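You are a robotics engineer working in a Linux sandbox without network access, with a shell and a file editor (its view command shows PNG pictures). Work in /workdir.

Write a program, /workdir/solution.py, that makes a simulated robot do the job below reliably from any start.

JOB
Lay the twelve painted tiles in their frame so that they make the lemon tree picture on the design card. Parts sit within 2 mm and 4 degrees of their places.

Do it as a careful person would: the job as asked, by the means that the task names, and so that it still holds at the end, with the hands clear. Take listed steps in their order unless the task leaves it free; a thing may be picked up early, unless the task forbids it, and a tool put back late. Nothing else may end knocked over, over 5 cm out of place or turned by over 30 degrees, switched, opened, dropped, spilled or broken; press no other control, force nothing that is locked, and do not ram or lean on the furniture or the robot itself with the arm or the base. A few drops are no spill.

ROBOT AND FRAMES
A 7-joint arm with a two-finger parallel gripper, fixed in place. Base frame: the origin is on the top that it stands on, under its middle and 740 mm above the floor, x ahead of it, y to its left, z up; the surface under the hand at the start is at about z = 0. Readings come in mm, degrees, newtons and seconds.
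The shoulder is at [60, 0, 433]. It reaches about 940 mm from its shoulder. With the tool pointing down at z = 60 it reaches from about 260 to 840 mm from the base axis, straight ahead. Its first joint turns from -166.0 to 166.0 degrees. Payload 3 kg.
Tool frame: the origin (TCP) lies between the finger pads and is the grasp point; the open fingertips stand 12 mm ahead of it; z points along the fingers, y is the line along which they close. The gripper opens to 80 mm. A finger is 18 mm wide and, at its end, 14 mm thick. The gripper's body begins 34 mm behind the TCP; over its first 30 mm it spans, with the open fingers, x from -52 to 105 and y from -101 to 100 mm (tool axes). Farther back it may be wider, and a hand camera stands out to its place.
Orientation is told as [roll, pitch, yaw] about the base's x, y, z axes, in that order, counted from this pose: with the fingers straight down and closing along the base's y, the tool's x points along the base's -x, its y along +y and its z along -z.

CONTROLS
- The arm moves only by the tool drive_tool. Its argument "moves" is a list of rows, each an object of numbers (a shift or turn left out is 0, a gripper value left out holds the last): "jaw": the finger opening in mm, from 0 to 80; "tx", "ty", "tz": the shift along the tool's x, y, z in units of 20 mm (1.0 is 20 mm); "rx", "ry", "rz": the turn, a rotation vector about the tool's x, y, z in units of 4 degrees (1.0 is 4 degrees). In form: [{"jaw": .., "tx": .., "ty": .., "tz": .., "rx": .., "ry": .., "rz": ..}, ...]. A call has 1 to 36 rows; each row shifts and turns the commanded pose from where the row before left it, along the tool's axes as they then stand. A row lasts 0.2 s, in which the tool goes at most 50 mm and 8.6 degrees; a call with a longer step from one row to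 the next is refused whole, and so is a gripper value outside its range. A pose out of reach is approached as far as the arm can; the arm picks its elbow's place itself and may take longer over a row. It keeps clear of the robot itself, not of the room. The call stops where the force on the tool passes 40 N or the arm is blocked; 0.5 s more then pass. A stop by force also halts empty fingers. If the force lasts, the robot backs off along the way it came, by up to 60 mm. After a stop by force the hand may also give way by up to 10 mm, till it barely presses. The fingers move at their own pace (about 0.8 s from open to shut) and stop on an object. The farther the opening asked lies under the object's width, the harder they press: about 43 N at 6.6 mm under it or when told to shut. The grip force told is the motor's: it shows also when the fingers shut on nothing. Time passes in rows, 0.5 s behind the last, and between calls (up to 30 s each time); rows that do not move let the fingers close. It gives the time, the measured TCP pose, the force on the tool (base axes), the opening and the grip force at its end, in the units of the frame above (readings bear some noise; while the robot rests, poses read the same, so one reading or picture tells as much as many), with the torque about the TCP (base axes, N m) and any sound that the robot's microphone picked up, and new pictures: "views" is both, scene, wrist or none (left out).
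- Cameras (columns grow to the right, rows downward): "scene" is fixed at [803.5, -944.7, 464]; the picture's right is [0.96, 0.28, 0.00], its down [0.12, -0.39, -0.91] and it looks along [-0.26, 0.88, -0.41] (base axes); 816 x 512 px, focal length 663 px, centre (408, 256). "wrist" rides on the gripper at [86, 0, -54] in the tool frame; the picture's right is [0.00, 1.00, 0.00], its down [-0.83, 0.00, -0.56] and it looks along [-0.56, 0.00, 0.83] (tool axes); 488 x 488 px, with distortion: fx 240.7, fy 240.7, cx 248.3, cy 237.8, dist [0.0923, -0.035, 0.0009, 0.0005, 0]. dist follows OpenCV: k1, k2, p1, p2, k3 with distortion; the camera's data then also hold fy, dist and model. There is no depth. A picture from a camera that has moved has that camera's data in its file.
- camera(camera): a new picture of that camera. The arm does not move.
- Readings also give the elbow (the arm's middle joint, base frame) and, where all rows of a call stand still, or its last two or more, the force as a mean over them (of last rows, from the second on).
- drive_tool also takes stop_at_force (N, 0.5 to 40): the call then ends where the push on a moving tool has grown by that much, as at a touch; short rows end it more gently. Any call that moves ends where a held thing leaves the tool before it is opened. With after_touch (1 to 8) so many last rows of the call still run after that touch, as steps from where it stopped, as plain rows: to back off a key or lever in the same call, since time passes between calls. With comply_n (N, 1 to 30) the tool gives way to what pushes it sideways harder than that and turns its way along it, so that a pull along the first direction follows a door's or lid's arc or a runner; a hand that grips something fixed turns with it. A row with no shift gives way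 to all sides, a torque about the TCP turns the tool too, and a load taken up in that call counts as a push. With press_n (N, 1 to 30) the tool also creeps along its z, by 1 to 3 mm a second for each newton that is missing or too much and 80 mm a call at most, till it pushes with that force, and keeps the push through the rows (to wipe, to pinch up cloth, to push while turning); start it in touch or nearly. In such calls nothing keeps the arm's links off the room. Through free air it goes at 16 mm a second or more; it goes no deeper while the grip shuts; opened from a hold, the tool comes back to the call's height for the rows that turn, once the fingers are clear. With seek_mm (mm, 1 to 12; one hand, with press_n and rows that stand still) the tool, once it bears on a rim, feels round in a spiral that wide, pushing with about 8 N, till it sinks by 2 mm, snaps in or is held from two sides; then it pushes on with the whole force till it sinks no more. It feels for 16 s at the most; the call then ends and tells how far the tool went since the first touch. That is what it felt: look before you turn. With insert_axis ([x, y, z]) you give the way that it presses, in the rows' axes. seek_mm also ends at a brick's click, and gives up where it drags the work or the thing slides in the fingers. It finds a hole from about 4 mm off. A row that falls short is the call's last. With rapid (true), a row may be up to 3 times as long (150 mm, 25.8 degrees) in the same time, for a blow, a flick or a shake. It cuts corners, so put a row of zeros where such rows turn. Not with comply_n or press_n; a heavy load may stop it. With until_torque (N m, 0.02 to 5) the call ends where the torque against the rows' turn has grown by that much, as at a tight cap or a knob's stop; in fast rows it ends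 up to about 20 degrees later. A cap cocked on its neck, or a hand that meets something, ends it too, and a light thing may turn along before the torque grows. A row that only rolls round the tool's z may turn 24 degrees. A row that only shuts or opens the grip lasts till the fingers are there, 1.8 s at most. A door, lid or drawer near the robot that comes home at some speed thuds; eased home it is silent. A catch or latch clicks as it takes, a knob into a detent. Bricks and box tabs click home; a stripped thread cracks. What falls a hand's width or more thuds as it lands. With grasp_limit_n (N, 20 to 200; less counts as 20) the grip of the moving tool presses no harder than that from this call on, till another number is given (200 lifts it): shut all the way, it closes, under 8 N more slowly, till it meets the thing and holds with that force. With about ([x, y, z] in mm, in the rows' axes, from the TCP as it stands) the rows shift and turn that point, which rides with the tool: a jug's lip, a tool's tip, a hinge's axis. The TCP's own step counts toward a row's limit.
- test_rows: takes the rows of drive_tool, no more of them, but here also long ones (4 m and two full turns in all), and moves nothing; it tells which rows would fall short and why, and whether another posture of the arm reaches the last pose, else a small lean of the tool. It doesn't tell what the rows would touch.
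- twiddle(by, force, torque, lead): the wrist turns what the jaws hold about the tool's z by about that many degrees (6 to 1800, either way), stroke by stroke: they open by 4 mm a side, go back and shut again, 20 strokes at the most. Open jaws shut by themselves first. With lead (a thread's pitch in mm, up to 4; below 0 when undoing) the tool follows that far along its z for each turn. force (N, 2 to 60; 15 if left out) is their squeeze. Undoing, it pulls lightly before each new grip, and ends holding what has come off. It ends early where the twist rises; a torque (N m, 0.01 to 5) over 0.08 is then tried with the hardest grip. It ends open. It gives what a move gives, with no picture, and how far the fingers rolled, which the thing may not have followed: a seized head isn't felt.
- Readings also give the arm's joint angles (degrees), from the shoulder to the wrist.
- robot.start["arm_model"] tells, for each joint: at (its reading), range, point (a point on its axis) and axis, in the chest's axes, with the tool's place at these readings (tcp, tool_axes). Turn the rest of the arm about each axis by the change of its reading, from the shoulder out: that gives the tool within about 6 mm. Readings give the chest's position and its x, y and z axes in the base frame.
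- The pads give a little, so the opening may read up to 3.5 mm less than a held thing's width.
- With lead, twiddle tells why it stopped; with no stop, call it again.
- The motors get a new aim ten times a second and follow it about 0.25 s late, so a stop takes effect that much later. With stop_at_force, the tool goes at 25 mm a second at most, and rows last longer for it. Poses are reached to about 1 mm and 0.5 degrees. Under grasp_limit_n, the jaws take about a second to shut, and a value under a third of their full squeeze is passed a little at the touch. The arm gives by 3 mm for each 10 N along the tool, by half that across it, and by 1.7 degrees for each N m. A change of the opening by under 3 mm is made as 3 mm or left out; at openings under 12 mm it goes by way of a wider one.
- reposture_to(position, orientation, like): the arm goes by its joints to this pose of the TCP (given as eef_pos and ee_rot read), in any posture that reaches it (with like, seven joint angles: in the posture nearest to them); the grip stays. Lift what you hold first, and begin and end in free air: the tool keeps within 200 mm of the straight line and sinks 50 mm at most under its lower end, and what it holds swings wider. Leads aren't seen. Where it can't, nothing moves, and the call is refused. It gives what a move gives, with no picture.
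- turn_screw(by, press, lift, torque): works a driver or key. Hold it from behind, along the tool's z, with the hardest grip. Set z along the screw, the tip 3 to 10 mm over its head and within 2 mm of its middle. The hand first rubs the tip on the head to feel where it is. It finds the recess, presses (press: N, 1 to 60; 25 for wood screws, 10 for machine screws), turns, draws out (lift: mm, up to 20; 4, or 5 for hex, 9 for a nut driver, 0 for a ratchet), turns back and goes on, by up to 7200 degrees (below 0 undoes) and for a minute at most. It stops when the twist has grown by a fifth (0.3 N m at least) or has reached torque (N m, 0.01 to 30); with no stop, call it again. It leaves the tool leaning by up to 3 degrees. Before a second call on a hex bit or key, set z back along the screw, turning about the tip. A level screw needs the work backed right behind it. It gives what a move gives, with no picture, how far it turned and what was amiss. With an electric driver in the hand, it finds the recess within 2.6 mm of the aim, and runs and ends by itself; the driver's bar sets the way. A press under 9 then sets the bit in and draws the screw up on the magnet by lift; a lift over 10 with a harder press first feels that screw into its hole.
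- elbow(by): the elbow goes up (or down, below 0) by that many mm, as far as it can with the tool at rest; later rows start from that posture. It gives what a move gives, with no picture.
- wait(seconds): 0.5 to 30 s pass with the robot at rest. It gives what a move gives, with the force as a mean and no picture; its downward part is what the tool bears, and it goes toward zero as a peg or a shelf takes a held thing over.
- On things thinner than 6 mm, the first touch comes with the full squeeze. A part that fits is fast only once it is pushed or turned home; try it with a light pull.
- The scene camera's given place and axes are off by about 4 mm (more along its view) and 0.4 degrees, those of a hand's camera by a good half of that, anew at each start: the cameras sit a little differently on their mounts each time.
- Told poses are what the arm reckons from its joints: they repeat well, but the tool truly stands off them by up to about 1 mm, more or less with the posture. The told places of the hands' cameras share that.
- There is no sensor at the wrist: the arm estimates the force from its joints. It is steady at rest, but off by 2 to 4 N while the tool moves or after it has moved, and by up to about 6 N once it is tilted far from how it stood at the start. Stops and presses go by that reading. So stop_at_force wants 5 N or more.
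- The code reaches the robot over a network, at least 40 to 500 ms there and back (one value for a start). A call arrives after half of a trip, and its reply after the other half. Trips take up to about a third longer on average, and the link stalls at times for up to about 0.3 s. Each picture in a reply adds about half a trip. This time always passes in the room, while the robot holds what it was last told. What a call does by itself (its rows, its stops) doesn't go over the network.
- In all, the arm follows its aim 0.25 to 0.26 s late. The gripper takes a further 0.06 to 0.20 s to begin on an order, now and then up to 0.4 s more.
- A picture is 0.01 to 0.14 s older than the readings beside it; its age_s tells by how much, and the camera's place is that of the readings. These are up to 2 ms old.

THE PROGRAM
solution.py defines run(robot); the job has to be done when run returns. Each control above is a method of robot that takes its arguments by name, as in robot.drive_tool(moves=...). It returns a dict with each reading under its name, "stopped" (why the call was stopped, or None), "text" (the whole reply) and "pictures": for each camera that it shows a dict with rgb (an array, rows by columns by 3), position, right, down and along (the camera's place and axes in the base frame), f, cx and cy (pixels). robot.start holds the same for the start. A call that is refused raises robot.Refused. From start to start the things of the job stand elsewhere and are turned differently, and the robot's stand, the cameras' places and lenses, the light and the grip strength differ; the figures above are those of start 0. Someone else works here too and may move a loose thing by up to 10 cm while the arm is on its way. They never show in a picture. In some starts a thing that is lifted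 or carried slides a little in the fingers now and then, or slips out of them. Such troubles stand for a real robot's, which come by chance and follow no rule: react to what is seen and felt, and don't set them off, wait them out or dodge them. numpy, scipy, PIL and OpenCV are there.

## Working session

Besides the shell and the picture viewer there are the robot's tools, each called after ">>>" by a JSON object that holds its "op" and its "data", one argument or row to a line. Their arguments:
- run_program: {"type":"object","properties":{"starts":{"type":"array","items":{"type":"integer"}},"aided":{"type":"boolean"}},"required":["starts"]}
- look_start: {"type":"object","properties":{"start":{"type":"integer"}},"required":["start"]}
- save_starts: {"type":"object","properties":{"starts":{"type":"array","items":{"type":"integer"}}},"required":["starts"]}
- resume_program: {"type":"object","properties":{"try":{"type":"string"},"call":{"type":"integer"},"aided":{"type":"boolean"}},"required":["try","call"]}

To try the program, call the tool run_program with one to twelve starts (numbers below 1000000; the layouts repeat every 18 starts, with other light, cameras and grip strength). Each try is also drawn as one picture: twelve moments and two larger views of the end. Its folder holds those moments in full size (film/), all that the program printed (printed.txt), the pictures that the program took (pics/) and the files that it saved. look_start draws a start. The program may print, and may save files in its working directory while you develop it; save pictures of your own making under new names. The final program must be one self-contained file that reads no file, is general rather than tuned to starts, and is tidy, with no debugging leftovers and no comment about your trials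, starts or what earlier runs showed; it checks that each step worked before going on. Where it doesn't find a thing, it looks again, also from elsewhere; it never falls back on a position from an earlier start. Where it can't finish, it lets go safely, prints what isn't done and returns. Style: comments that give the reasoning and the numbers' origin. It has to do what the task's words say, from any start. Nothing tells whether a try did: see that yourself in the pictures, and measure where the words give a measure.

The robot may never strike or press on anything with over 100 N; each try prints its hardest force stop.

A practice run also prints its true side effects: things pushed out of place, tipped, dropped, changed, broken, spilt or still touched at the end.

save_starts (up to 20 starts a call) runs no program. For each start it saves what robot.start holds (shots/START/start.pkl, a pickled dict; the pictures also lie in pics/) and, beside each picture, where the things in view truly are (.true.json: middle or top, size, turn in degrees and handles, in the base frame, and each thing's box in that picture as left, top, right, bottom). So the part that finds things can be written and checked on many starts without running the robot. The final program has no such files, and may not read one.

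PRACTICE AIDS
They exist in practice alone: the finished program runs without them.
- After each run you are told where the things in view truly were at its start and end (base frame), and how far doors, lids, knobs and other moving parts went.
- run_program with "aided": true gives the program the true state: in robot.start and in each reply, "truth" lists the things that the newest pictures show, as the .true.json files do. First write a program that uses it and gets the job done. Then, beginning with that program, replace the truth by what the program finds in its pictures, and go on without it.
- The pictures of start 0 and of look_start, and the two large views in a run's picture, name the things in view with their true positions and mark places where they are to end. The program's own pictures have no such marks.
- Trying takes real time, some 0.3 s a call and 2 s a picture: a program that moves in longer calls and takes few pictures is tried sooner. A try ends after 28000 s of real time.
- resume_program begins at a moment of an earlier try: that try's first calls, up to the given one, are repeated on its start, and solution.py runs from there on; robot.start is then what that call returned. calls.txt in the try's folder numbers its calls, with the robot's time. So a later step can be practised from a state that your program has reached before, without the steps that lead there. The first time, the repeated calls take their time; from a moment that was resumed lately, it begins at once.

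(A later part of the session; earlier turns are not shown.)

```bash
cd /workdir && cat runs/044_start37/log.txt | cut -c1-220; cat dev/gap_tail.py; cat src/z_debug.py; ls runs/044_start37
```

```text
    [5s] look 1 at [ 364.4 -104.8  353.2    9.8   -0.8   74.9] q [-28 -29   9 158   5  61 -98]
    [8s] look 2 at [ 374.7 -133.5  392.2   10.1   -1.    74.9] q [ -29  -28    6  151    2   67 -100]
  [8s] read_card [] None [342.8 -72.  126.5  60.    0.    3.4]
    [15s] look 3 at [ 329.2 -334.4  298.7    0.1    0.    60.1] q [ -43   -8   -9  150   -2   38 -110]
  [15s] find_frame [] True [ 348.  -301.4   14.6   -0.     0.2    4.2]
  [15s] search_tiles [] None [1, 3, 4, 6, 8, 9, 11]
    [34s] look 4 at [ 316.4 -506.3  297.9   -0.1    0.1  -60. ] q [-49  14 -15 122   5  45  -6]
  [34s] find_frame [] True [ 350.7 -306.1   15.3    0.2    0.4    4.3]
  [34s] search_tiles [] None [3, 8, 9, 11]
  [34s] search_tiles [] None [3, 8, 9, 11]
    [50s] look 5 at [  62.8 -317.1  297.5    0.     0.  -149.9] q [-72 -30 -21 169 -16  40  72]
  [50s] find_frame [] False [ 350.7 -306.1   15.3    0.2    0.4    4.3]
  [50s] search_tiles [] None [3, 8]
  [50s] search_tiles [] None [3, 8]
  [68s] unwind [] None [-87. -12.  -2. 141.  -1.  51.  61.]
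  [73s] unwind [] None [-84. -12.  -6. 141.  -2.  51. -44.]
    [79s] look 6 at [ 649.2 -117.2  298.5    0.1   -0.1   15.4] q [-44  22  34 115 -16  48 -16]
  [79s] find_frame [] False [ 350.7 -306.1   15.3    0.2    0.4    4.3]
  [79s] search_tiles [] None [3]
  [79s] search_tiles [] None [3]
    [92s] look 7 at [ 411.9 -222.   362.9   19.9   -0.5   59.8] q [-62  -7  29 134   3  72 -95]
  [92s] find_frame [] True [ 347.  -300.5   14.8    0.1    0.2    4.3]
  [92s] search_tiles [] None [3]
  [92s] search_tiles [] None [3]
    [109s] look 8 at [ 539.4 -639.3  287.6    7.8   -6.4 -105.3] q [-57  50   5  66  -5  54  54]
  [109s] find_frame [] False [ 347.  -300.5   14.8    0.1    0.2    4.3]
  [109s] search_tiles [] None [3]
  [121s] unwind [] None [-55. -13.   2. 142.   0.  51.  52.]
  [126s] unwind [] None [-52. -13.  -1. 142.  -0.  51. -45.]
    [130s] look 9 at [ 354.6 -277.9  326.2   29.4   -5.1   58.7] q [ -43    2    0  131   -1   78 -102]
  [130s] find_frame [] True [ 347.3 -300.3   15.2   -0.2    0.     4.3]
  [130s] search_tiles [] None [3]
    [138s] look 10 at [ 471.3 -191.7  378.4    9.9   -1.7   74.9] q [ -34   -7    8  133    1   64 -101]
  [138s] find_frame [] True [ 347.  -300.8   15.4   -0.3   -0.1    4.3]
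  [138s] search_tiles [] None [3]
    [149s] look 11 at [ 229.2 -170.6  300.     0.1   20.   -44.7] q [-58 -33  14 168   8  64  -7]
  [149s] find_frame [] True [ 348.9 -303.9   15.     0.1    0.2    4.2]
  [149s] search_tiles [] None []
  [149s] search_tiles [] None []
    [155s] look 12 at [ 356.  -303.6  155.1    0.1    0.3   -0.1] q [-56  16   8 150 -10  14 -38]
  [155s] find_frame [] True [ 350.6 -302.5   14.3    0.1   -0.1    4.2]
    [160s] look 13 at [ 350.1 -310.5  154.9    0.3    0.   -89.9] q [-38  16  -7 150   9  14  36]
  [160s] find_frame [] True [ 349.1 -307.    14.3    0.1    0.2    4.2]
    [167s] look 14 at [ 348.9 -299.5  154.9    0.     0.    89.9] q [ -77   17   25  151  -28   15 -115]
  [167s] find_frame [] True [ 346.6 -301.3   14.1    0.1    0.1    4.3]
  [167s] calibrate [] None ([-87.63, -1.32, 58.55, 145.85, -0.01, 89.98], array([ 347.8, -304.1,   18. ,    0. ,    0. ,    4.2]))
  [167s] nudge_one [] False 
  [167s] nudge_one [] False 
    [172s] look 15 at [ 143.2 -296.1   61.6    0.2    0.1  122.1] q [ -50   39  -34  154  -70  -22 -131]
  [172s] locate [9] [ 140.8 -298.    13.3   -0.1    0.1   32. ] 
  [176s] feel [] False ('take', 'off', array([ 0. , -0.1, -0.8,  0.2,  0.1,  0.1]), 'held', None)
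  [180s] take [9] True (53.4, array([ 0. ,  0. ,  3.3,  0. ,  0. , 90. ]))
  DROPPED 9 [-79.8 106.4   0.    0.    0.  -26.4]
Looking again: test drop.
The fingers have lost tile 10.
    [192s] look 16 at [ 287.9 -225.3  142.7    2.4    9.5  -29.7] q [-34  10  -9 162   6  18 -19]
  [192s] locate [9] [ 256.1 -188.2   25.6  -25.5  -10.2  342.2] ASTRAY
  [192s] inspect [9] None (0, {9: array([-53.9, 180.3,   0.9, -25.5, -10.2, -22. ])})
    [199s] look 17 at [ 245.7 -259.   298.     0.2    0.    74.7] q [ -35  -30  -24  168  -18   41 -116]
  [199s] find_frame [] True [ 347.8 -304.6   17.5    0.2   -0.     4.3]
  [199s] search_tiles [] None []
  [199s] search_tiles [] None []
  BEFORE [-82.7 123.    7.7 -25.7 -10.3 337.9] 27
  [199s] nudge_one [] False 
  [208s] feel [] False ('take', 'off', array([ 0.1, -0.1, -0.6, -0.2, -0. ,  0. ]), 'held', None)
  [212s] take [9] True (54.4, array([  1. , -20.5,  -1.1,  12.4, -24.5,  84.8]))
  [220s] feel [] True ('put_down', 'off', array([-0.4, -0. ,  1.6,  0.3, -0.2,  0. ]), 'held', array([ 18.9,   1.2,  -7.3, -25.5, -10.2, 274.8]))
  [224s] put_down [] True [ 150.3 -260.8   34.8    0.     0.    67.4]
  [229s] unwind [] None [ -68.  -13.   -3.  142.   -1.   51. -138.]
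  [234s] unwind [] None [-73. -12.   2. 142.   1.  51. -46.]
  [234s] nudge_one [] False 
  [234s] nudge_one [] False 
    [238s] look 18 at [ 372.8 -518.7   60.2    0.     0.   -82.3] q [-56  47  -2 109   4  24  21]
  [238s] locate [6] [ 374.5 -521.7   12.4    0.6    0.8  277.6] 
  [243s] feel [] False ('take', 'off', array([-0.1,  0.4, -0.1,  0. ,  0. ,  0.1]), 'held', None)
  [246s] take [6] True (53.2, array([0. , 0. , 3.3, 0. , 0. , 0. ]))
    [251s] look 19 at [ 426.6 -299.    60.2    0.6   -0.2    4. ] q [-52  37   8 135 -27  10 -23]
  [251s] find_frame [] True [ 347.7 -303.9   17.8    0.1   -0.1    4.2]
  [257s] feel [] True ('put_in', 'off', array([ 0.4, -0. ,  3.9,  0. ,  0. ,  0.2]), 'held', array([  0.9,   0.1,  -3.3,   0. ,   0. , 359.9]))
    [262s] look 20 at [ 375.6 -302.2   74.4    0.     0.     4.5] q [-55  32   6 142 -30   6 -26]
  [262s] locate [6] [ 376.7 -302.1   25.     0.3    0.4    4.2] ('SEAT', array([ 0.1, -0.4,  0.4,  0.2,  0.5,  0. ]))
  [262s] nudge_one [] False 
  [262s] nudge_one [] False 
    [266s] look 21 at [ 542.6 -276.5   60.5   -0.2    0.1  -12.7] q [-39  43   7 120 -17  18  -5]
  [266s] locate [0] [ 545.9 -277.7   12.2   -0.5    0.5  347.7] 
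  [270s] feel [] False ('take', 'off', array([-0.3, -0.5,  0.3, -0.2,  0. ,  0.1]), 'held', None)
  [274s] take [0] True (53.2, array([0. , 0. , 3.3, 0. , 0. , 0. ]))
    [278s] look 22 at [ 306.5 -249.7   60.5   -0.1   -0.1    4. ] q [-44  32  -8 155 -32  -8 -23]
  [278s] find_frame [] True [ 347.5 -304.6   18.3    0.    -0.1    4.2]
    STOP stopped in row 13: the force on the tool passed its limit at 93 N (the read [ 255.9 -254.    32.3    0.1   -0.1    4.4] [0.5, 0.5, 0.0]
  [284s] feel [] True ('put_in', 'off', array([ 0.2, -0.7,  5.8,  0.1, -0.1,  0.2]), 'held', array([  0.8,   0.1,  -3.8,   0. ,   0. , 360. ]))
    [288s] look 23 at [ 256.2 -254.4   76.9    0.1   -0.1    4.4] q [-48  28 -12 160 -36 -10 -28]
  [288s] locate [0] [ 256.5 -254.1   24.2    0.3    0.7    4.5] ('SEAT', array([-0. , -1. , -0.7,  0.2,  0.7,  0.3]))
  [288s] nudge_one [] False 
  [288s] nudge_one [] False 
    [293s] look 24 at [ 512.8 -518.5   61.1   -0.1    0.     3.9] q [-62  59  15  86 -21  37 -41]
  [293s] locate [10] [ 512.6 -517.1   12.9   -0.2    0.4  273.6] 
  [298s] feel [] False ('take', 'off', array([ 0. , -0.1,  0.5,  0. ,  0.1, -0.2]), 'held', None)
  [301s] take [10] True (53.4, array([ 0. ,  0. ,  3.3,  0. ,  0. , 90. ]))
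  DROPPED 10 [ 61.8 107.7  -0.    0.    0.  -15. ]
Looking again: test drop.
The fingers have lost tile 11.
    [312s] look 25 at [ 404.2 -178.   146.6    0.1    0.1   74.9] q [-67  18  30 154 -41  14 -72]
  [312s] locate [10] [ 398.5 -177.2   24.   -31.4   -0.1    4.3] ASTRAY
  [312s] inspect [10] None (2, {10: array([ 31.2, 181.3,  -1.1, -31.4,   0. ,   0.1])})
    [318s] look 26 at [ 385.9 -247.5  298.3    0.     0.1   74.9] q [ -84  -16   49  153   19   40 -126]
  [318s] find_frame [] True [ 347.5 -305.    17.6    0.1    0.1    4.5]
  [318s] search_tiles [] None []
  [318s] search_tiles [] None []
  BEFORE [ 60.8 123.4   6.4 -31.5  -0.2  -0.2] 31
  [324s] unwind [] None [ -36.  -12.   -2.  141.   -0.   51. -112.]
  [328s] unwind [] None [-41. -13.   4. 142.   1.  51. -45.]
  [328s] nudge_one [] False 
  [336s] feel [] False ('take', 'off', array([ 0.1,  0.3, -0.2,  0.1, -0.1, -0.2]), 'held', None)
  [340s] take [10] True (53.6, array([  0. ,  -5.4,   2.5,   0.1, -31.4,  89.9]))
  [348s] feel [] True ('put_down', 'off', array([ 0.4,  0.1,  2.8,  0.1,  0.1, -0.1]), 'held', array([  3.3,   0. ,  -5. , -31.4,  -0.1, -90. ]))
  [351s] put_down [] True [ 532.7 -254.7   29.9    0.     0.    94.2]
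  [351s] nudge_one [] False 
  [351s] nudge_one [] False 
    [354s] look 27 at [ 532.5 -255.1   60.7   -0.3   -0.2   94.6] q [ -36   41    6  124  -14   15 -113]
  [354s] locate [10] [ 533.2 -258.2   13.2   -0.6   -0.5    4.2] 
  [358s] feel [] False ('take', 'off', array([-0.2, -0. , -0.6,  0. , -0.1,  0.1]), 'held', None)
  [362s] take [10] True (53.2, array([ 0. ,  0. ,  3.3,  0. ,  0. , 90. ]))
    [366s] look 28 at [ 376.9 -310.8   60.2    0.    -0.1   94.3] q [ -51   35    3  141  -20    5 -123]
  [366s] find_frame [] True [ 347.3 -304.9   18.     0.1    0.1    4.5]
  [371s] feel [] True ('put_in', 'off', array([ 0.8,  0.5,  6.2,  0. , -0.1, -0. ]), 'held', array([  0.4,   0.1,  -2.8,   0. ,   0. , -89.9]))
    [375s] look 29 at [ 381.4 -360.6   76.4    0.    -0.1   94.4] q [ -57   35    6  135  -18   11 -130]
  [375s] locate [10] [ 380.9 -359.6   24.8   -0.5    0.5    4.8] ('SEAT', array([ 0.2,  0.8,  0.2, -0.6,  0.4,  0.3]))
  [375s] nudge_one [] False 
  [375s] nudge_one [] False 
    [381s] look 30 at [ 594.2 -155.3   59.7    0.     0.    99.5] q [ -25   43    7  120  -15   18 -105]
  [381s] locate [5] [ 593.1 -158.8   12.6   -1.2    0.4   98.9] 
  [385s] feel [] False ('take', 'off', array([-0.6,  0.1, -0.4,  0. ,  0. ,  0.1]), 'held', None)
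  [389s] take [5] True (53.2, array([0. , 0. , 3.3, 0. , 0. , 0. ]))
    [394s] look 31 at [ 368.  -303.    60.8    0.2    0.3    4.8] q [-39  34  -2 143  18   4 -63]
  [394s] find_frame [] True [ 347.  -304.8   18.1    0.1   -0.     4.4]
    STOP stopped in row 12: the force on the tool passed its limit at 40 N (the read [ 318.3 -306.3   30.    -0.2    0.     4.3] [-0.3, 0.0, 0.1]
  [399s] feel [] True ('put_in', 'off', array([ 0.4,  0.8,  4.4, -0.2,  0. , -0.1]), 'held', array([ 0.2,  0.1, -2.9,  0. ,  0. ,  0. ]))
    [403s] look 32 at [ 318.3 -306.7   74.6   -0.2    0.     4.3] q [-46  30   0 150  16   0 -66]
  [403s] locate [5] [ 318.5 -306.7   24.5    0.9    0.1    4.6] ('SEAT', array([ 0.4,  0.3, -0.2,  0.7,  0.1,  0.1]))
  [403s] nudge_one [] False 
  [403s] nudge_one [] False 
    [409s] look 33 at [   4.8 -311.7   61.3   -0.1    0.2   72.1] q [ -91   33  -18  158  -43  -14 -135]
  [409s] locate [3] [   6.2 -311.1   12.5    0.3    0.2  161.9] 
  [413s] feel [] False ('take', 'off', array([ 0.2, -0.4, -0.9,  0. ,  0.2,  0.2]), 'held', None)
  [417s] take [3] True (53.2, array([  0. ,   0. ,   3.3,   0. ,   0. , 270. ]))
  DROPPED 3 [  66.   121.6   -0.    -0.     0.  -147.4]
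Looking again: test drop.
The fingers have lost tile 4.
    [428s] look 34 at [ 396.3 -167.7  146.5   -0.2    0.1  119.8] q [ -42   14   11  158  -17    8 -134]
  [428s] locate [3] [ 403.7 -172.6   26.3   20.3   -7.6  209.2] ASTRAY
    [432s] look 35 at [ 403.8 -172.5   79.3   -0.1    0.   119.3] q [ -32   29    0  152  -24   -1 -128]
  [432s] find_frame [] True [ 346.8 -304.8   18.1   -0.     0.3    4.4]
  [432s] locate [3] [ 403.8 -171.4   24.2   19.2   -9.2  209.3] ASTRAY
  [432s] inspect [3] None (4, {3: array([ -19.9,   70.6,   -0.2,   19.3,   -8.9, -155.2])})
    [436s] look 36 at [ 432.6 -228.5  298.8    0.2    0.   119.9] q [ -50   -7   19  148    3   38 -154]
  [436s] find_frame [] True [ 347.3 -305.1   17.7    0.     0.1    4.5]
  [436s] search_tiles [] None []
  BEFORE [ 66.7 128.9   6.5  19.3  -9.1 204.8] 21
  [440s] unwind [] None [ -28.  -12.   -3.  141.   -1.   51. -150.]
  [446s] unwind [] None [-33. -13.   2. 142.   1.  51. -46.]
  [446s] nudge_one [] False 
  [457s] feel [] False ('take', 'off', array([ 0.2, -0.1, -0.3,  0. ,  0. , -0.1]), 'held', None)
  [461s] take [3] True (54.0, array([  1.4,  20.8,   1.7, -10.3, -18.7, 273.3]))
  [469s] feel [] False ('put_down', 'off', array([-0.1,  0. ,  1.5, -0.1, -0.1, -0.2]), 'held', array([19.1, -1.1, -8.3, 19.2, -9.2, 86.8]))
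  [472s] put_down [] True [ 567.9 -185.8   33.2    0.     0.   122.4]
  [472s] nudge_one [] False 
  [472s] nudge_one [] False 
    [476s] look 37 at [ 706.9 -141.8   61.4   -0.1    0.   137.7] q [ -21   54    9   95  -14   32 -142]
  [476s] locate [8] [ 705.5 -143.9   12.8    0.9    0.1   47.8] 
  [480s] feel [] False ('take', 'off', array([-0.3, -0.2, -0.8, -0.1,  0. , -0.1]), 'held', None)
  [484s] take [8] True (53.4, array([ 0. ,  0. ,  3.3,  0. ,  0. , 90. ]))
    [490s] look 38 at [ 261.2 -320.2   61.2    0.     0.2   94.6] q [ -58   32   -2  152  -13   -5 -142]
  [490s] find_frame [] True [ 347.3 -304.9   18.     0.3    0.1    4.4]
  [495s] feel [] True ('put_in', 'off', array([-0.3, -0.2,  6.8,  0.1,  0.1,  0. ]), 'held', array([  0.7,  -0. ,  -2.7,   0. ,   0. , -89.9]))
    [499s] look 39 at [ 265.2 -370.5   77.4    0.1    0.1   94.3] q [ -66   31    2  146  -15    4 -143]
  [499s] locate [8] [ 265.4 -368.9   24.6   -0.2    0.3    4.7] ('SEAT', array([ 0.5,  0.4,  0.1, -0.5,  0.2,  0.3]))
  [499s] nudge_one [] False 
  [499s] nudge_one [] False 
    [507s] look 40 at [   0.8 -397.3   61.4    0.2    0.1  -77.8] q [-85  34  -4 144  50   3 -60]
  [507s] locate [11] [  -1.7 -401.5   12.1   -0.8   -0.6  282. ] 
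  [512s] feel [] False ('take', 'off', array([ 0. , -0.4, -0.4, -0.3, -0.1,  0.2]), 'held', None)
  [515s] take [11] True (53.4, array([0. , 0. , 3.3, 0. , 0. , 0. ]))
    [521s] look 41 at [ 488.7 -353.9   60.2    0.3    0.1    4.2] q [-28  44  -9 119  20  19 -58]
  [521s] find_frame [] True [ 347.2 -304.4   18.1    0.2    0.2    4.5]
  [527s] feel [] True ('put_in', 'off', array([ 0.1, -0.5,  5.9,  0. ,  0. , -0. ]), 'held', array([ -1.2,   0.1,  -3.1,   0. ,   0. , 361.1]))
    [531s] look 42 at [ 439.4 -356.3   76.1    0.     0.     3.3] q [-31  38  -9 128  20  16 -61]
  [531s] locate [11] [ 438.4 -356.    25.3    0.9    0.6    4.5] ('SEAT', array([-0. , -0.5,  1. ,  0.7,  0.4,  0. ]))
  [531s] nudge_one [] False 
  [531s] nudge_one [] False 
    [537s] look 43 at [ 720.4 -364.5   60.6    0.    -0.1   93.1] q [ -33   70    7   62   -8   48 -119]
  [537s] locate [2] [ 721.6 -368.6   12.     0.3    0.   183.1] 
  [541s] feel [] False ('take', 'off', array([ 0.4,  0.2,  0.5,  0. , -0.1,  0.1]), 'held', None)
  [544s] take [2] True (53.2, array([  0. ,   0. ,   3.3,   0. ,   0. , 270. ]))
  DROPPED 2 [   0.8  109.5   -0.    -0.     0.  -147.5]
Looking again: test drop.
The fingers have lost tile 3.
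    [556s] look 44 at [ 333.3 -182.4  146.1    0.3    0.   120. ] q [ -48   10    8  166  -21    5 -138]
  [556s] locate [2] [ 340.1 -182.4   25.    24.2   -8.3  202.9] ASTRAY
  [556s] inspect [2] None (6, {2: array([ -26.6,   64.2,   -0.3,   24.4,   -8.2, -161.6])})
    [561s] look 45 at [ 368.1 -244.2  298.3    0.    -0.2  120.1] q [ -56  -14   18  156    7   38 -164]
< truncated lines 202-270 >
... 0.9   -0.2  213.5] 
  [741s] feel [] False ('take', 'off', array([-0.1,  0.4, -0.4, -0.1, -0.1, -0.1]), 'held', None)
  [745s] take [3] True (53.0, array([  0. ,   0. ,   8.3,   0. ,   0. , 270. ]))
    [753s] look 59 at [ 432.7 -290.    65.4    0.2   -0.1  -85.2] q [-11  39 -19 133  52  15   9]
  [753s] find_frame [] True [ 347.  -304.5   18.    -0.2    0.1    4.4]
  [759s] feel [] True ('put_in', 'off', array([-0.2, -0.9,  5.8,  0. , -0.1,  0.2]), 'held', array([ 0.3,  0.1, -8. ,  0. ,  0. , 90. ]))
    [763s] look 60 at [ 429.3 -239.3   81.1    0.     0.   -85.5] q [ -5  34 -18 139  52  13  14]
  [763s] locate [3] [ 429.  -240.9   24.7    1.1    0.4    4.2] ('SEAT', array([-0.4, -0.7,  0.2,  1.3,  0.3, -0.2]))
  [763s] nudge_one [] False 
  [763s] nudge_one [] False 
  [763s] turn_one [] False 
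  [774s] feel [] True ('slide', 'off', array([-0.1,  1.3,  6.7, -0.2,  0. , -0.2]), 'held', None)
    SHORT [ 139.  -310.7   75.3   -0.1    0.   -71.1] [ 139.1 -311.    71.2   -0.2    0.   -71. ] [-82.  31.  18. 157.  54. -11. -50.] time: 778.5
eef_pos: [139.1, -311.0, 71.2]
ee_rot: [-0.2, 0.0, -71.0]
ft_force: [-0.4, -0.8, -1.5]
moment: [0.03, -0.26, -0.08]
gripper_width: 0.0
grip_force: 25.4
joint angles: [-82.5, 30.8, 17.6, 157.1, 53.9, -11.3, -49.6]
elbow: [114.8, -224.2, 664.0]
joints allow a turn about the tool's z of: [2
  [778s] wipe [] None (array([-12.9, -48.3,   0. ]), array([ 139.1, -311. ,   71.2,   -0.2,    0. ,  -71. ]), [-0.4, -0.8, -1.5])
  [778s] nudge_one [] False 
  [778s] nudge_one [] False 
    [783s] look 61 at [ 142.  -298.4   66.4   -0.1    0.  -113.7] q [-94  36  30 154  70 -18 -24]
  [783s] locate [9] [ 142.8 -298.7   12.3    0.4    0.2  336.6] 
  [787s] feel [] False ('take', 'off', array([-0. , -0.7, -0.5,  0.1, -0.1,  0.1]), 'held', None)
  [791s] take [9] True (53.0, array([  0. ,   0. ,   8.3,   0. ,   0. , 270. ]))
  DROPPED 9 [ -29.8  109.3   -0.     0.     0.  -138. ]
Looking again: test drop.
The fingers have lost tile 10.
    [807s] look 62 at [ 312.8 -183.2  146.8   -0.2   -0.1   75.2] q [ -41    8    3  170   -7    2 -106]
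  [807s] locate [9] [ 311.7 -184.3   25.7   20.1  -12.2  213.6] ASTRAY
    [812s] look 63 at [ 312.  -184.9   80.1    0.3   -0.2  123.5] q [ -31   27  -12  163  -31  -10 -135]
  [812s] find_frame [] True [ 346.9 -305.4   18.     0.    -0.     4.5]
  [812s] locate [9] [ 311.3 -184.8   26.7   20.1  -12.3  213.5] ASTRAY
  [812s] inspect [9] None (10, {9: array([   3. ,  181. ,    2. ,   20.1,  -12.3, -151. ])})
    [817s] look 64 at [ 336.5 -246.5  298.5   -0.1    0.3  120.3] q [ -60  -19   20  160   10   38 -170]
  [817s] find_frame [] True [ 347.5 -304.6   17.8    0.     0.     4.4]
  [817s] search_tiles [] None []
  BEFORE [-26.9 122.2   8.8  20.2 -12.3 209.1] 23
  [823s] unwind [] None [ -40.  -12.   -2.  141.   -1.   51. -162.]
  [829s] unwind [] None [-43. -12.   1. 142.   1.  51. -46.]
  [829s] nudge_one [] False 
  [838s] feel [] True ('slide', 'off', array([-1.3, -0.6,  4.8, -0.1, -0.1, -0.1]), 'held', None)
  [845s] wipe [] None (array([-139.6,  -10.8,    0. ]), array([ 158.1, -187. ,   75.7,   24.6,   -4.6,   51. ]), [0.0, -0.8, -1.1])
    [851s] look 65 at [ 203.8 -242.3  134.8    5.    19.3  -44.3] q [-29  12 -26 162  13  28 -24]
  [851s] locate [9] [ 308.3 -180.6   27.9   19.4   -9.7  208.5] ASTRAY
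    [858s] look 66 at [ 308.6 -180.4   79.6   -0.1    0.   118.8] q [ -33   27   -7  164  -17  -12 -141]
  [858s] find_frame [] True [ 346.7 -305.    18.     0.    -0.     4.5]
  [858s] locate [9] [ 310.  -180.    25.4   19.7   -9.6  208.3] ASTRAY
  [858s] inspect [9] None (10, {9: array([   2.1,  185.5,    0.7,   19.7,   -9.6, -156.1])})
  [858s] nudge_one [] True ('drags DID', {9: array([-26.9, 127.5,   7.4,  19.7,  -9.6, 203.9])})
  [858s] nudge_one [] False 
  [867s] feel [] False ('take', 'off', array([-0.4,  0.4, -0.1, -0.1,  0.1, -0.1]), 'held', None)
  [870s] take [9] True (54.0, array([  1.7,  13.4,   3.3, -10.8, -19.1, 273.6]))
  [885s] feel [] True ('put_down', 'off', array([-0.3, -0.4,  2.6,  0. , -0.1, -0.2]), 'held', array([11.5, -1.1, -7.7, 19.7, -9.6, 86.6]))
  [888s] put_down [] True [ 176.6 -316.4   32.9    0.     0.  -148.3]
  [888s] nudge_one [] False 
  [888s] nudge_one [] False 
    [891s] look 67 at [ 168.8 -321.6   66.     0.    -0.1 -151.5] q [-59  32   3 148  83  -2  11]
  [891s] locate [9] [ 170.1 -321.    13.     0.2   -0.   -58.8] 
  [896s] feel [] False ('take', 'off', array([ 0.1, -0.1,  0.2,  0. , -0.1,  0.1]), 'held', None)
  [899s] take [9] True (53.0, array([  0. ,   0. ,   8.3,   0. ,   0. , 270. ]))
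    [904s] look 68 at [ 326.3 -414.8   65.6    0.    -0.4  -85.6] q [-39  38 -12 131  35  13   3]
  [904s] find_frame [] True [ 347.7 -305.    17.3   -0.    -0.     4.4]
  [910s] feel [] True ('put_in', 'off', array([-0. ,  0. ,  5.9,  0.1,  0.3,  0.1]), 'held', array([-0. ,  0.2, -8.5,  0. ,  0. , 90. ]))
    [914s] look 69 at [ 322.7 -365.    81.4    0.1    0.3  -85.7] q [-36  33 -11 140  37  10   4]
  [914s] locate [9] [ 323.1 -365.3   24.8    0.8   -0.     4.5] ('SEAT', array([-0. , -0.2,  0.8,  0.8,  0. ,  0.2]))
  [914s] nudge_one [] False 
  [914s] nudge_one [] False 
  [914s] turn_one [] False 
  [928s] feel [] True ('slide', 'off', array([0.4, 0.3, 6.3, 0. , 0.1, 0. ]), 'held', None)
  [935s] wipe [] None (array([ -77.5, -134.2,    0. ]), array([  14.9, -311.9,   75.9,   -4.7,  -24.5,   96.9]), [1.8, 1.3, -3.6])
  [935s] nudge_one [] False 
  [935s] nudge_one [] False 
    [940s] look 70 at [   8.8 -305.1   65.6    0.2   -0.1   28.8] q [ -96   30   -8  163  -17  -13 -114]
  [940s] locate [7] [   7.9 -308.5   12.9   -0.2    0.2   28.8] 
  [944s] feel [] False ('take', 'off', array([-0.3, -0.4, -0.2, -0.1,  0.1, -0. ]), 'held', None)
  [948s] take [7] True (53.0, array([0. , 0. , 8.3, 0. , 0. , 0. ]))
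    [954s] look 71 at [ 484.1 -294.9   64.6   -0.2    0.2    4.3] q [-24  39  -7 128  18  14 -52]
  [954s] find_frame [] True [ 347.3 -304.4   17.3    0.     0.1    4.4]
  [960s] feel [] True ('put_in', 'off', array([-0.3, -0.2,  6. , -0.1, -0.2, -0.1]), 'held', array([ 0.9,  0.1, -8.2,  0. ,  0. ,  0.1]))
    [964s] look 72 at [ 433.3 -298.1   81.6   -0.1   -0.2    4.2] q [-30  34  -6 136  18  10 -56]
  [964s] locate [7] [ 433.9 -298.2   24.8    0.1   -0.2    4.6] ('SEAT', array([-0.2, -0.5,  0.9,  0.1, -0.2,  0.2]))
  [964s] nudge_one [] False 
  [964s] nudge_one [] False 
  [964s] turn_one [] False 
    [969s] look 73 at [ 292.3 -303.2  298.8    0.     0.3    0. ] q [-31 -17 -23 158 -11  38 -44]
  [969s] find_frame [] True [ 347.3 -304.8   18.    -0.    -0.     4.5]
  [969s] search_tiles [] None []
Done: all twelve tiles lie in the frame as on the card.

_drops = [0]
def _put_in3(self, cell, grip):
    rng, t = _state["rng"], self.table
    if _drops[0] < 6 and len(t.laid) >= 2 * _drops[0] and not any(apart(p, t.card) < 200 for p in t.loose.values()) and not t.astray() and t.missing() == [cell]:
        for _ in range(60):
            k = rng.integers(4); n = heading(90.0 * k); half = np.divide(FRAME, 2)
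            if axes(t.frame) @ n @ unit((t.card - t.frame)[:3] * (1, 1, 0)) < 0.6: continue
            p = n * (half[k % 2] + rng.uniform(2, 18)) + np.cross(UP, n) * rng.uniform(-0.9, 0.9) * half[1 - k % 2]
            spot = compose(t.frame, level(*p, rng.uniform(-180, 180)))
            if self.go(raised(setting_down(spot, self.held[1]), HOVER - 8.0)):
                _drops[0] += 1
                self.arm.set_jaw(62.0); print("  DROPPED", cell, relative(t.frame, spot)); raise Trouble("test drop")
    _put_in(self, cell, grip)
Job.put_in = _put_in3
_step_b = Job.step
_tried = set()
def _step3(self):
    t = self.table
    if _drops[0] not in _tried and t.astray():
        _tried.add(_drops[0]); c = t.astray()[0]; print("  BEFORE", relative(t.frame, t.loose[c]), round(slope(t.loose[c])))
        if False:
            print("  DRAGGED", c, c in t.loose and (relative(t.frame, t.loose[c]), c in t.astray())); return True
    return _step_b(self)
Job.step = _step3

_wrap(Job, "nudge_one", lambda s, a, r: (a[0].__name__ + " DID", {c: relative(s.table.frame, p) for c, p in s.table.loose.items() if apart(p, s.table.frame) < 190}) if r else "")


import pickle, sys
np.set_printoptions(precision=1, suppress=True, linewidth=200)
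DROP = 0.0
_log = open("log.txt", "w")
_print = print
def print(*a):
    _print(*a, file=_log, flush=True)
    if str(a[0]).startswith(("Looking", "Done", "Not done")) and "test" not in str(a[0]): _print(*a)
_state = dict(t=0.0, n=0)
_take = Arm.take
def _take2(self, reply):
    _take(self, reply); _state["t"] = reply["time"]; _state["reply"] = reply
    if reply.get("stopped") and "as much as was asked" not in reply["stopped"]: print("    STOP", reply["stopped"][:75], self.pose, reply["ft_force"])
Arm.take = _take2
_look = Arm.look
def _look2(self):
    v = _look(self); _state["n"] += 1
    pickle.dump(dict(pic=v.lens, hand=v.hand, mount=self.mount, jaw=self.jaw, table=_state["job"].table.__dict__, held=_state["job"].held), open(f"v{_state['n']:03d}.pkl", "wb"))
    print(f"    [{_state['t']:.0f}s] look {_state['n']} at", self.pose, "q", np.round(self.joints).astype(int))
    return v
Arm.look = _look2
_drive = Arm.drive
def _drive2(self, poses, jaw=None, **o):
    r = _drive(self, poses, jaw, **o)
    if not r and not o and not _state["reply"]["stopped"]: print("    SHORT", poses[-1], self.pose, np.round(self.joints), _state["reply"]["text"][:300])
    return r
Arm.drive = _drive2
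_cf = Arm.can_follow
def _cf2(self, w):
    r = _cf(self, w)
    if not r: print("    REFUSED", np.array(w)[-1])
    return r
Arm.can_follow = _cf2
def _wrap(cls, name, show=lambda s, a, r: ""):
    f = getattr(cls, name)
    def g(self, *a, **k):
        r = f(self, *a, **k); print(f"  [{_state['t']:.0f}s] {name}", [x for x in a if isinstance(x, int)], r, show(self, a, r)); return r
    setattr(cls, name, g)
def _off(s, c, p):
    o = relative(s.table.seat(c), p); o[5] = wrap(o[5]); return o
_wrap(Job, "read_card", lambda s, a, r: s.table.card)
_wrap(Job, "calibrate", lambda s, a, r: (np.round(s.arm.mount, 2).tolist(), s.table.frame))
_wrap(Arm, "wipe", lambda s, a, r: (a[0], s.pose, _state["reply"]["ft_force"]))
_wrap(Arm, "feel", lambda s, a, r: (sys._getframe(2).f_code.co_name, "off", s.pose - a[0], "held", _state["job"].held and _state["job"].held[1]))
_wrap(Arm, "unwind", lambda s, a, r: np.round(s.joints))
_wrap(Job, "search_tiles", lambda s, a, r: s.table.missing())
_wrap(Job, "find_frame", lambda s, a, r: s.table.frame)
_wrap(Job, "locate", lambda s, a, r: ("SEAT", _off(s, a[1], r)) if a[1] in s.table.laid else "ASTRAY" if a[1] in s.table.astray() else "")
_wrap(Job, "inspect", lambda s, a, r: (len(s.table.laid), {c: _off(s, c, s.table.loose[c]) for c in s.table.astray()}))
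_wrap(Job, "take", lambda s, a, r: (s.arm.jaw, a[1]))
_wrap(Job, "put_down", lambda s, a, r: a[0])
_init = Job.__init__
def _init2(self, robot):
    _state["job"] = self; _state["rng"] = np.random.default_rng(int(abs(robot.start["pictures"]["scene"]["position"][0]) * 100) + SEED); _init(self, robot)
Job.__init__ = _init2
SEED = 0
_put_in = Job.put_in
def _put_in2(self, cell, grip):
    rng = _state["rng"]
    if rng.random() < DROP:
        for _ in range(20):
            kind = rng.random()
            if kind < 0.3: spot = compose(self.table.seat(cell), level(*rng.uniform(-9, 9, 2), 0, rng.uniform(-4, 4))); up = 15.0
            elif kind < 0.55:
                p = rng.uniform(-1, 1, 2); p /= np.abs(p).max()
                spot = compose(self.table.frame, level(*(p * (np.divide(FRAME, 2) + rng.uniform(-3, 22))), 0, rng.uniform(-180, 180))); up = 0.0
            else: spot = compose(self.table.frame, level(*rng.uniform(-1, 1, 2) * (150, 122), 0, rng.uniform(-180, 180) if kind < 0.7 else 90 * rng.integers(4) + rng.uniform(-8, 8))); up = 0.0
            hand = raised(setting_down(spot, self.held[1]), HOVER - up)
            if self.go(hand):
                self.arm.set_jaw(62.0); print("  DROPPED", cell, relative(self.table.frame, spot)); raise Trouble("test drop")
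    _put_in(self, cell, grip)
Job.put_in = _put_in2

FLIP = 0.0
MOVE = 0.0
_wrap(Job, "turn_one")
_fb = find_back
def find_back(view, near, size):
    if _state.get("fake") is not None: return measure_tile(view, _state["job"].table.faces[_state["fake"]], [near], ANYHOW)
    return _fb(view, near, size)
_ts = Job.take_stock
def _ts2(self, target):
    _state["fake"] = None; _ts(self, target)
Job.take_stock = _ts2
_step = Job.step
def _step2(self):
    rng, t = _state["rng"], self.table
    if FLIP and FACE_DOWN not in t.loose and not t.missing() and not t.astray() and rng.random() < FLIP:
        for cell in rng.permutation(list(t.loose)).tolist():
            t.loose[FACE_DOWN] = t.loose.pop(cell); _state["fake"] = cell
            if t.turnover(t.loose[FACE_DOWN]) is not None or next(t.stopovers(FACE_DOWN), None):
                print("  FLIPPING", cell)
                for _ in range(3):
                    if _state["fake"] is not None and not self.turn_one(): self.shift_one([FACE_DOWN])
                print("  FLIPPED", cell, t.loose.get(FACE_DOWN)); self.attempts[FACE_DOWN, "turn"] = self.attempts[FACE_DOWN, "shift"] = 0
                if _state["fake"] is None:
                    if FACE_DOWN in t.loose and rng.random() < 0.6:
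                        hold = level(0, 0, 5.0, 0); pick = compose(t.loose[FACE_DOWN], hold)
                        if self.go(raised(pick, HOVER), OPEN_JAW) and self.take(FACE_DOWN, hold):
                            for _ in range(20):
                                spot = compose(t.frame, level(*rng.uniform(-1, 1, 2) * (150, 122), 0, rng.uniform(-180, 180)))
                                if self.go(raised(setting_down(spot, self.held[1]), HOVER - 15)):
                                    self.arm.set_jaw(62.0); print("  DROPPED back", relative(t.frame, spot)); raise Trouble("test drop")
                    break
            _state["fake"] = None; t.loose[cell] = t.loose.pop(FACE_DOWN)
    if MOVE and rng.random() < MOVE:
        d = rng.uniform(15, 100) * heading(rng.uniform(0, 360))
        t.frame = t.frame + np.r_[d, 0, 0, rng.uniform(-25, 25)]; print("  MOVED frame belief", t.frame)
    return _step(self)
Job.step = _step2
calls.txt
film
film.png
log.txt
pics
printed.txt
solution.py
v001.pkl
v002.pkl
v003.pkl
v004.pkl
v005.pkl
v006.pkl
v007.pkl
v008.pkl
v009.pkl
v010.pkl
v011.pkl
v012.pkl
v013.pkl
v014.pkl
v015.pkl
v016.pkl
v017.pkl
v018.pkl
v019.pkl
v020.pkl
v021.pkl
v022.pkl
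v023.pkl
v024.pkl
v025.pkl
v026.pkl
v027.pkl
v028.pkl
v029.pkl
v030.pkl
v031.pkl
v032.pkl
v033.pkl
v034.pkl
v035.pkl
v036.pkl
v037.pkl
v038.pkl
v039.pkl
v040.pkl
v041.pkl
v042.pkl
v043.pkl
v044.pkl
v045.pkl
v046.pkl
v047.pkl
v048.pkl
v049.pkl
v050.pkl
v051.pkl
v052.pkl
v053.pkl
v054.pkl
v055.pkl
v056.pkl
v057.pkl
v058.pkl
v059.pkl
v060.pkl
v061.pkl
v062.pkl
v063.pkl
v064.pkl
v065.pkl
v066.pkl
v067.pkl
v068.pkl
v069.pkl
v070.pkl
v071.pkl
v072.pkl
v073.pkl
```

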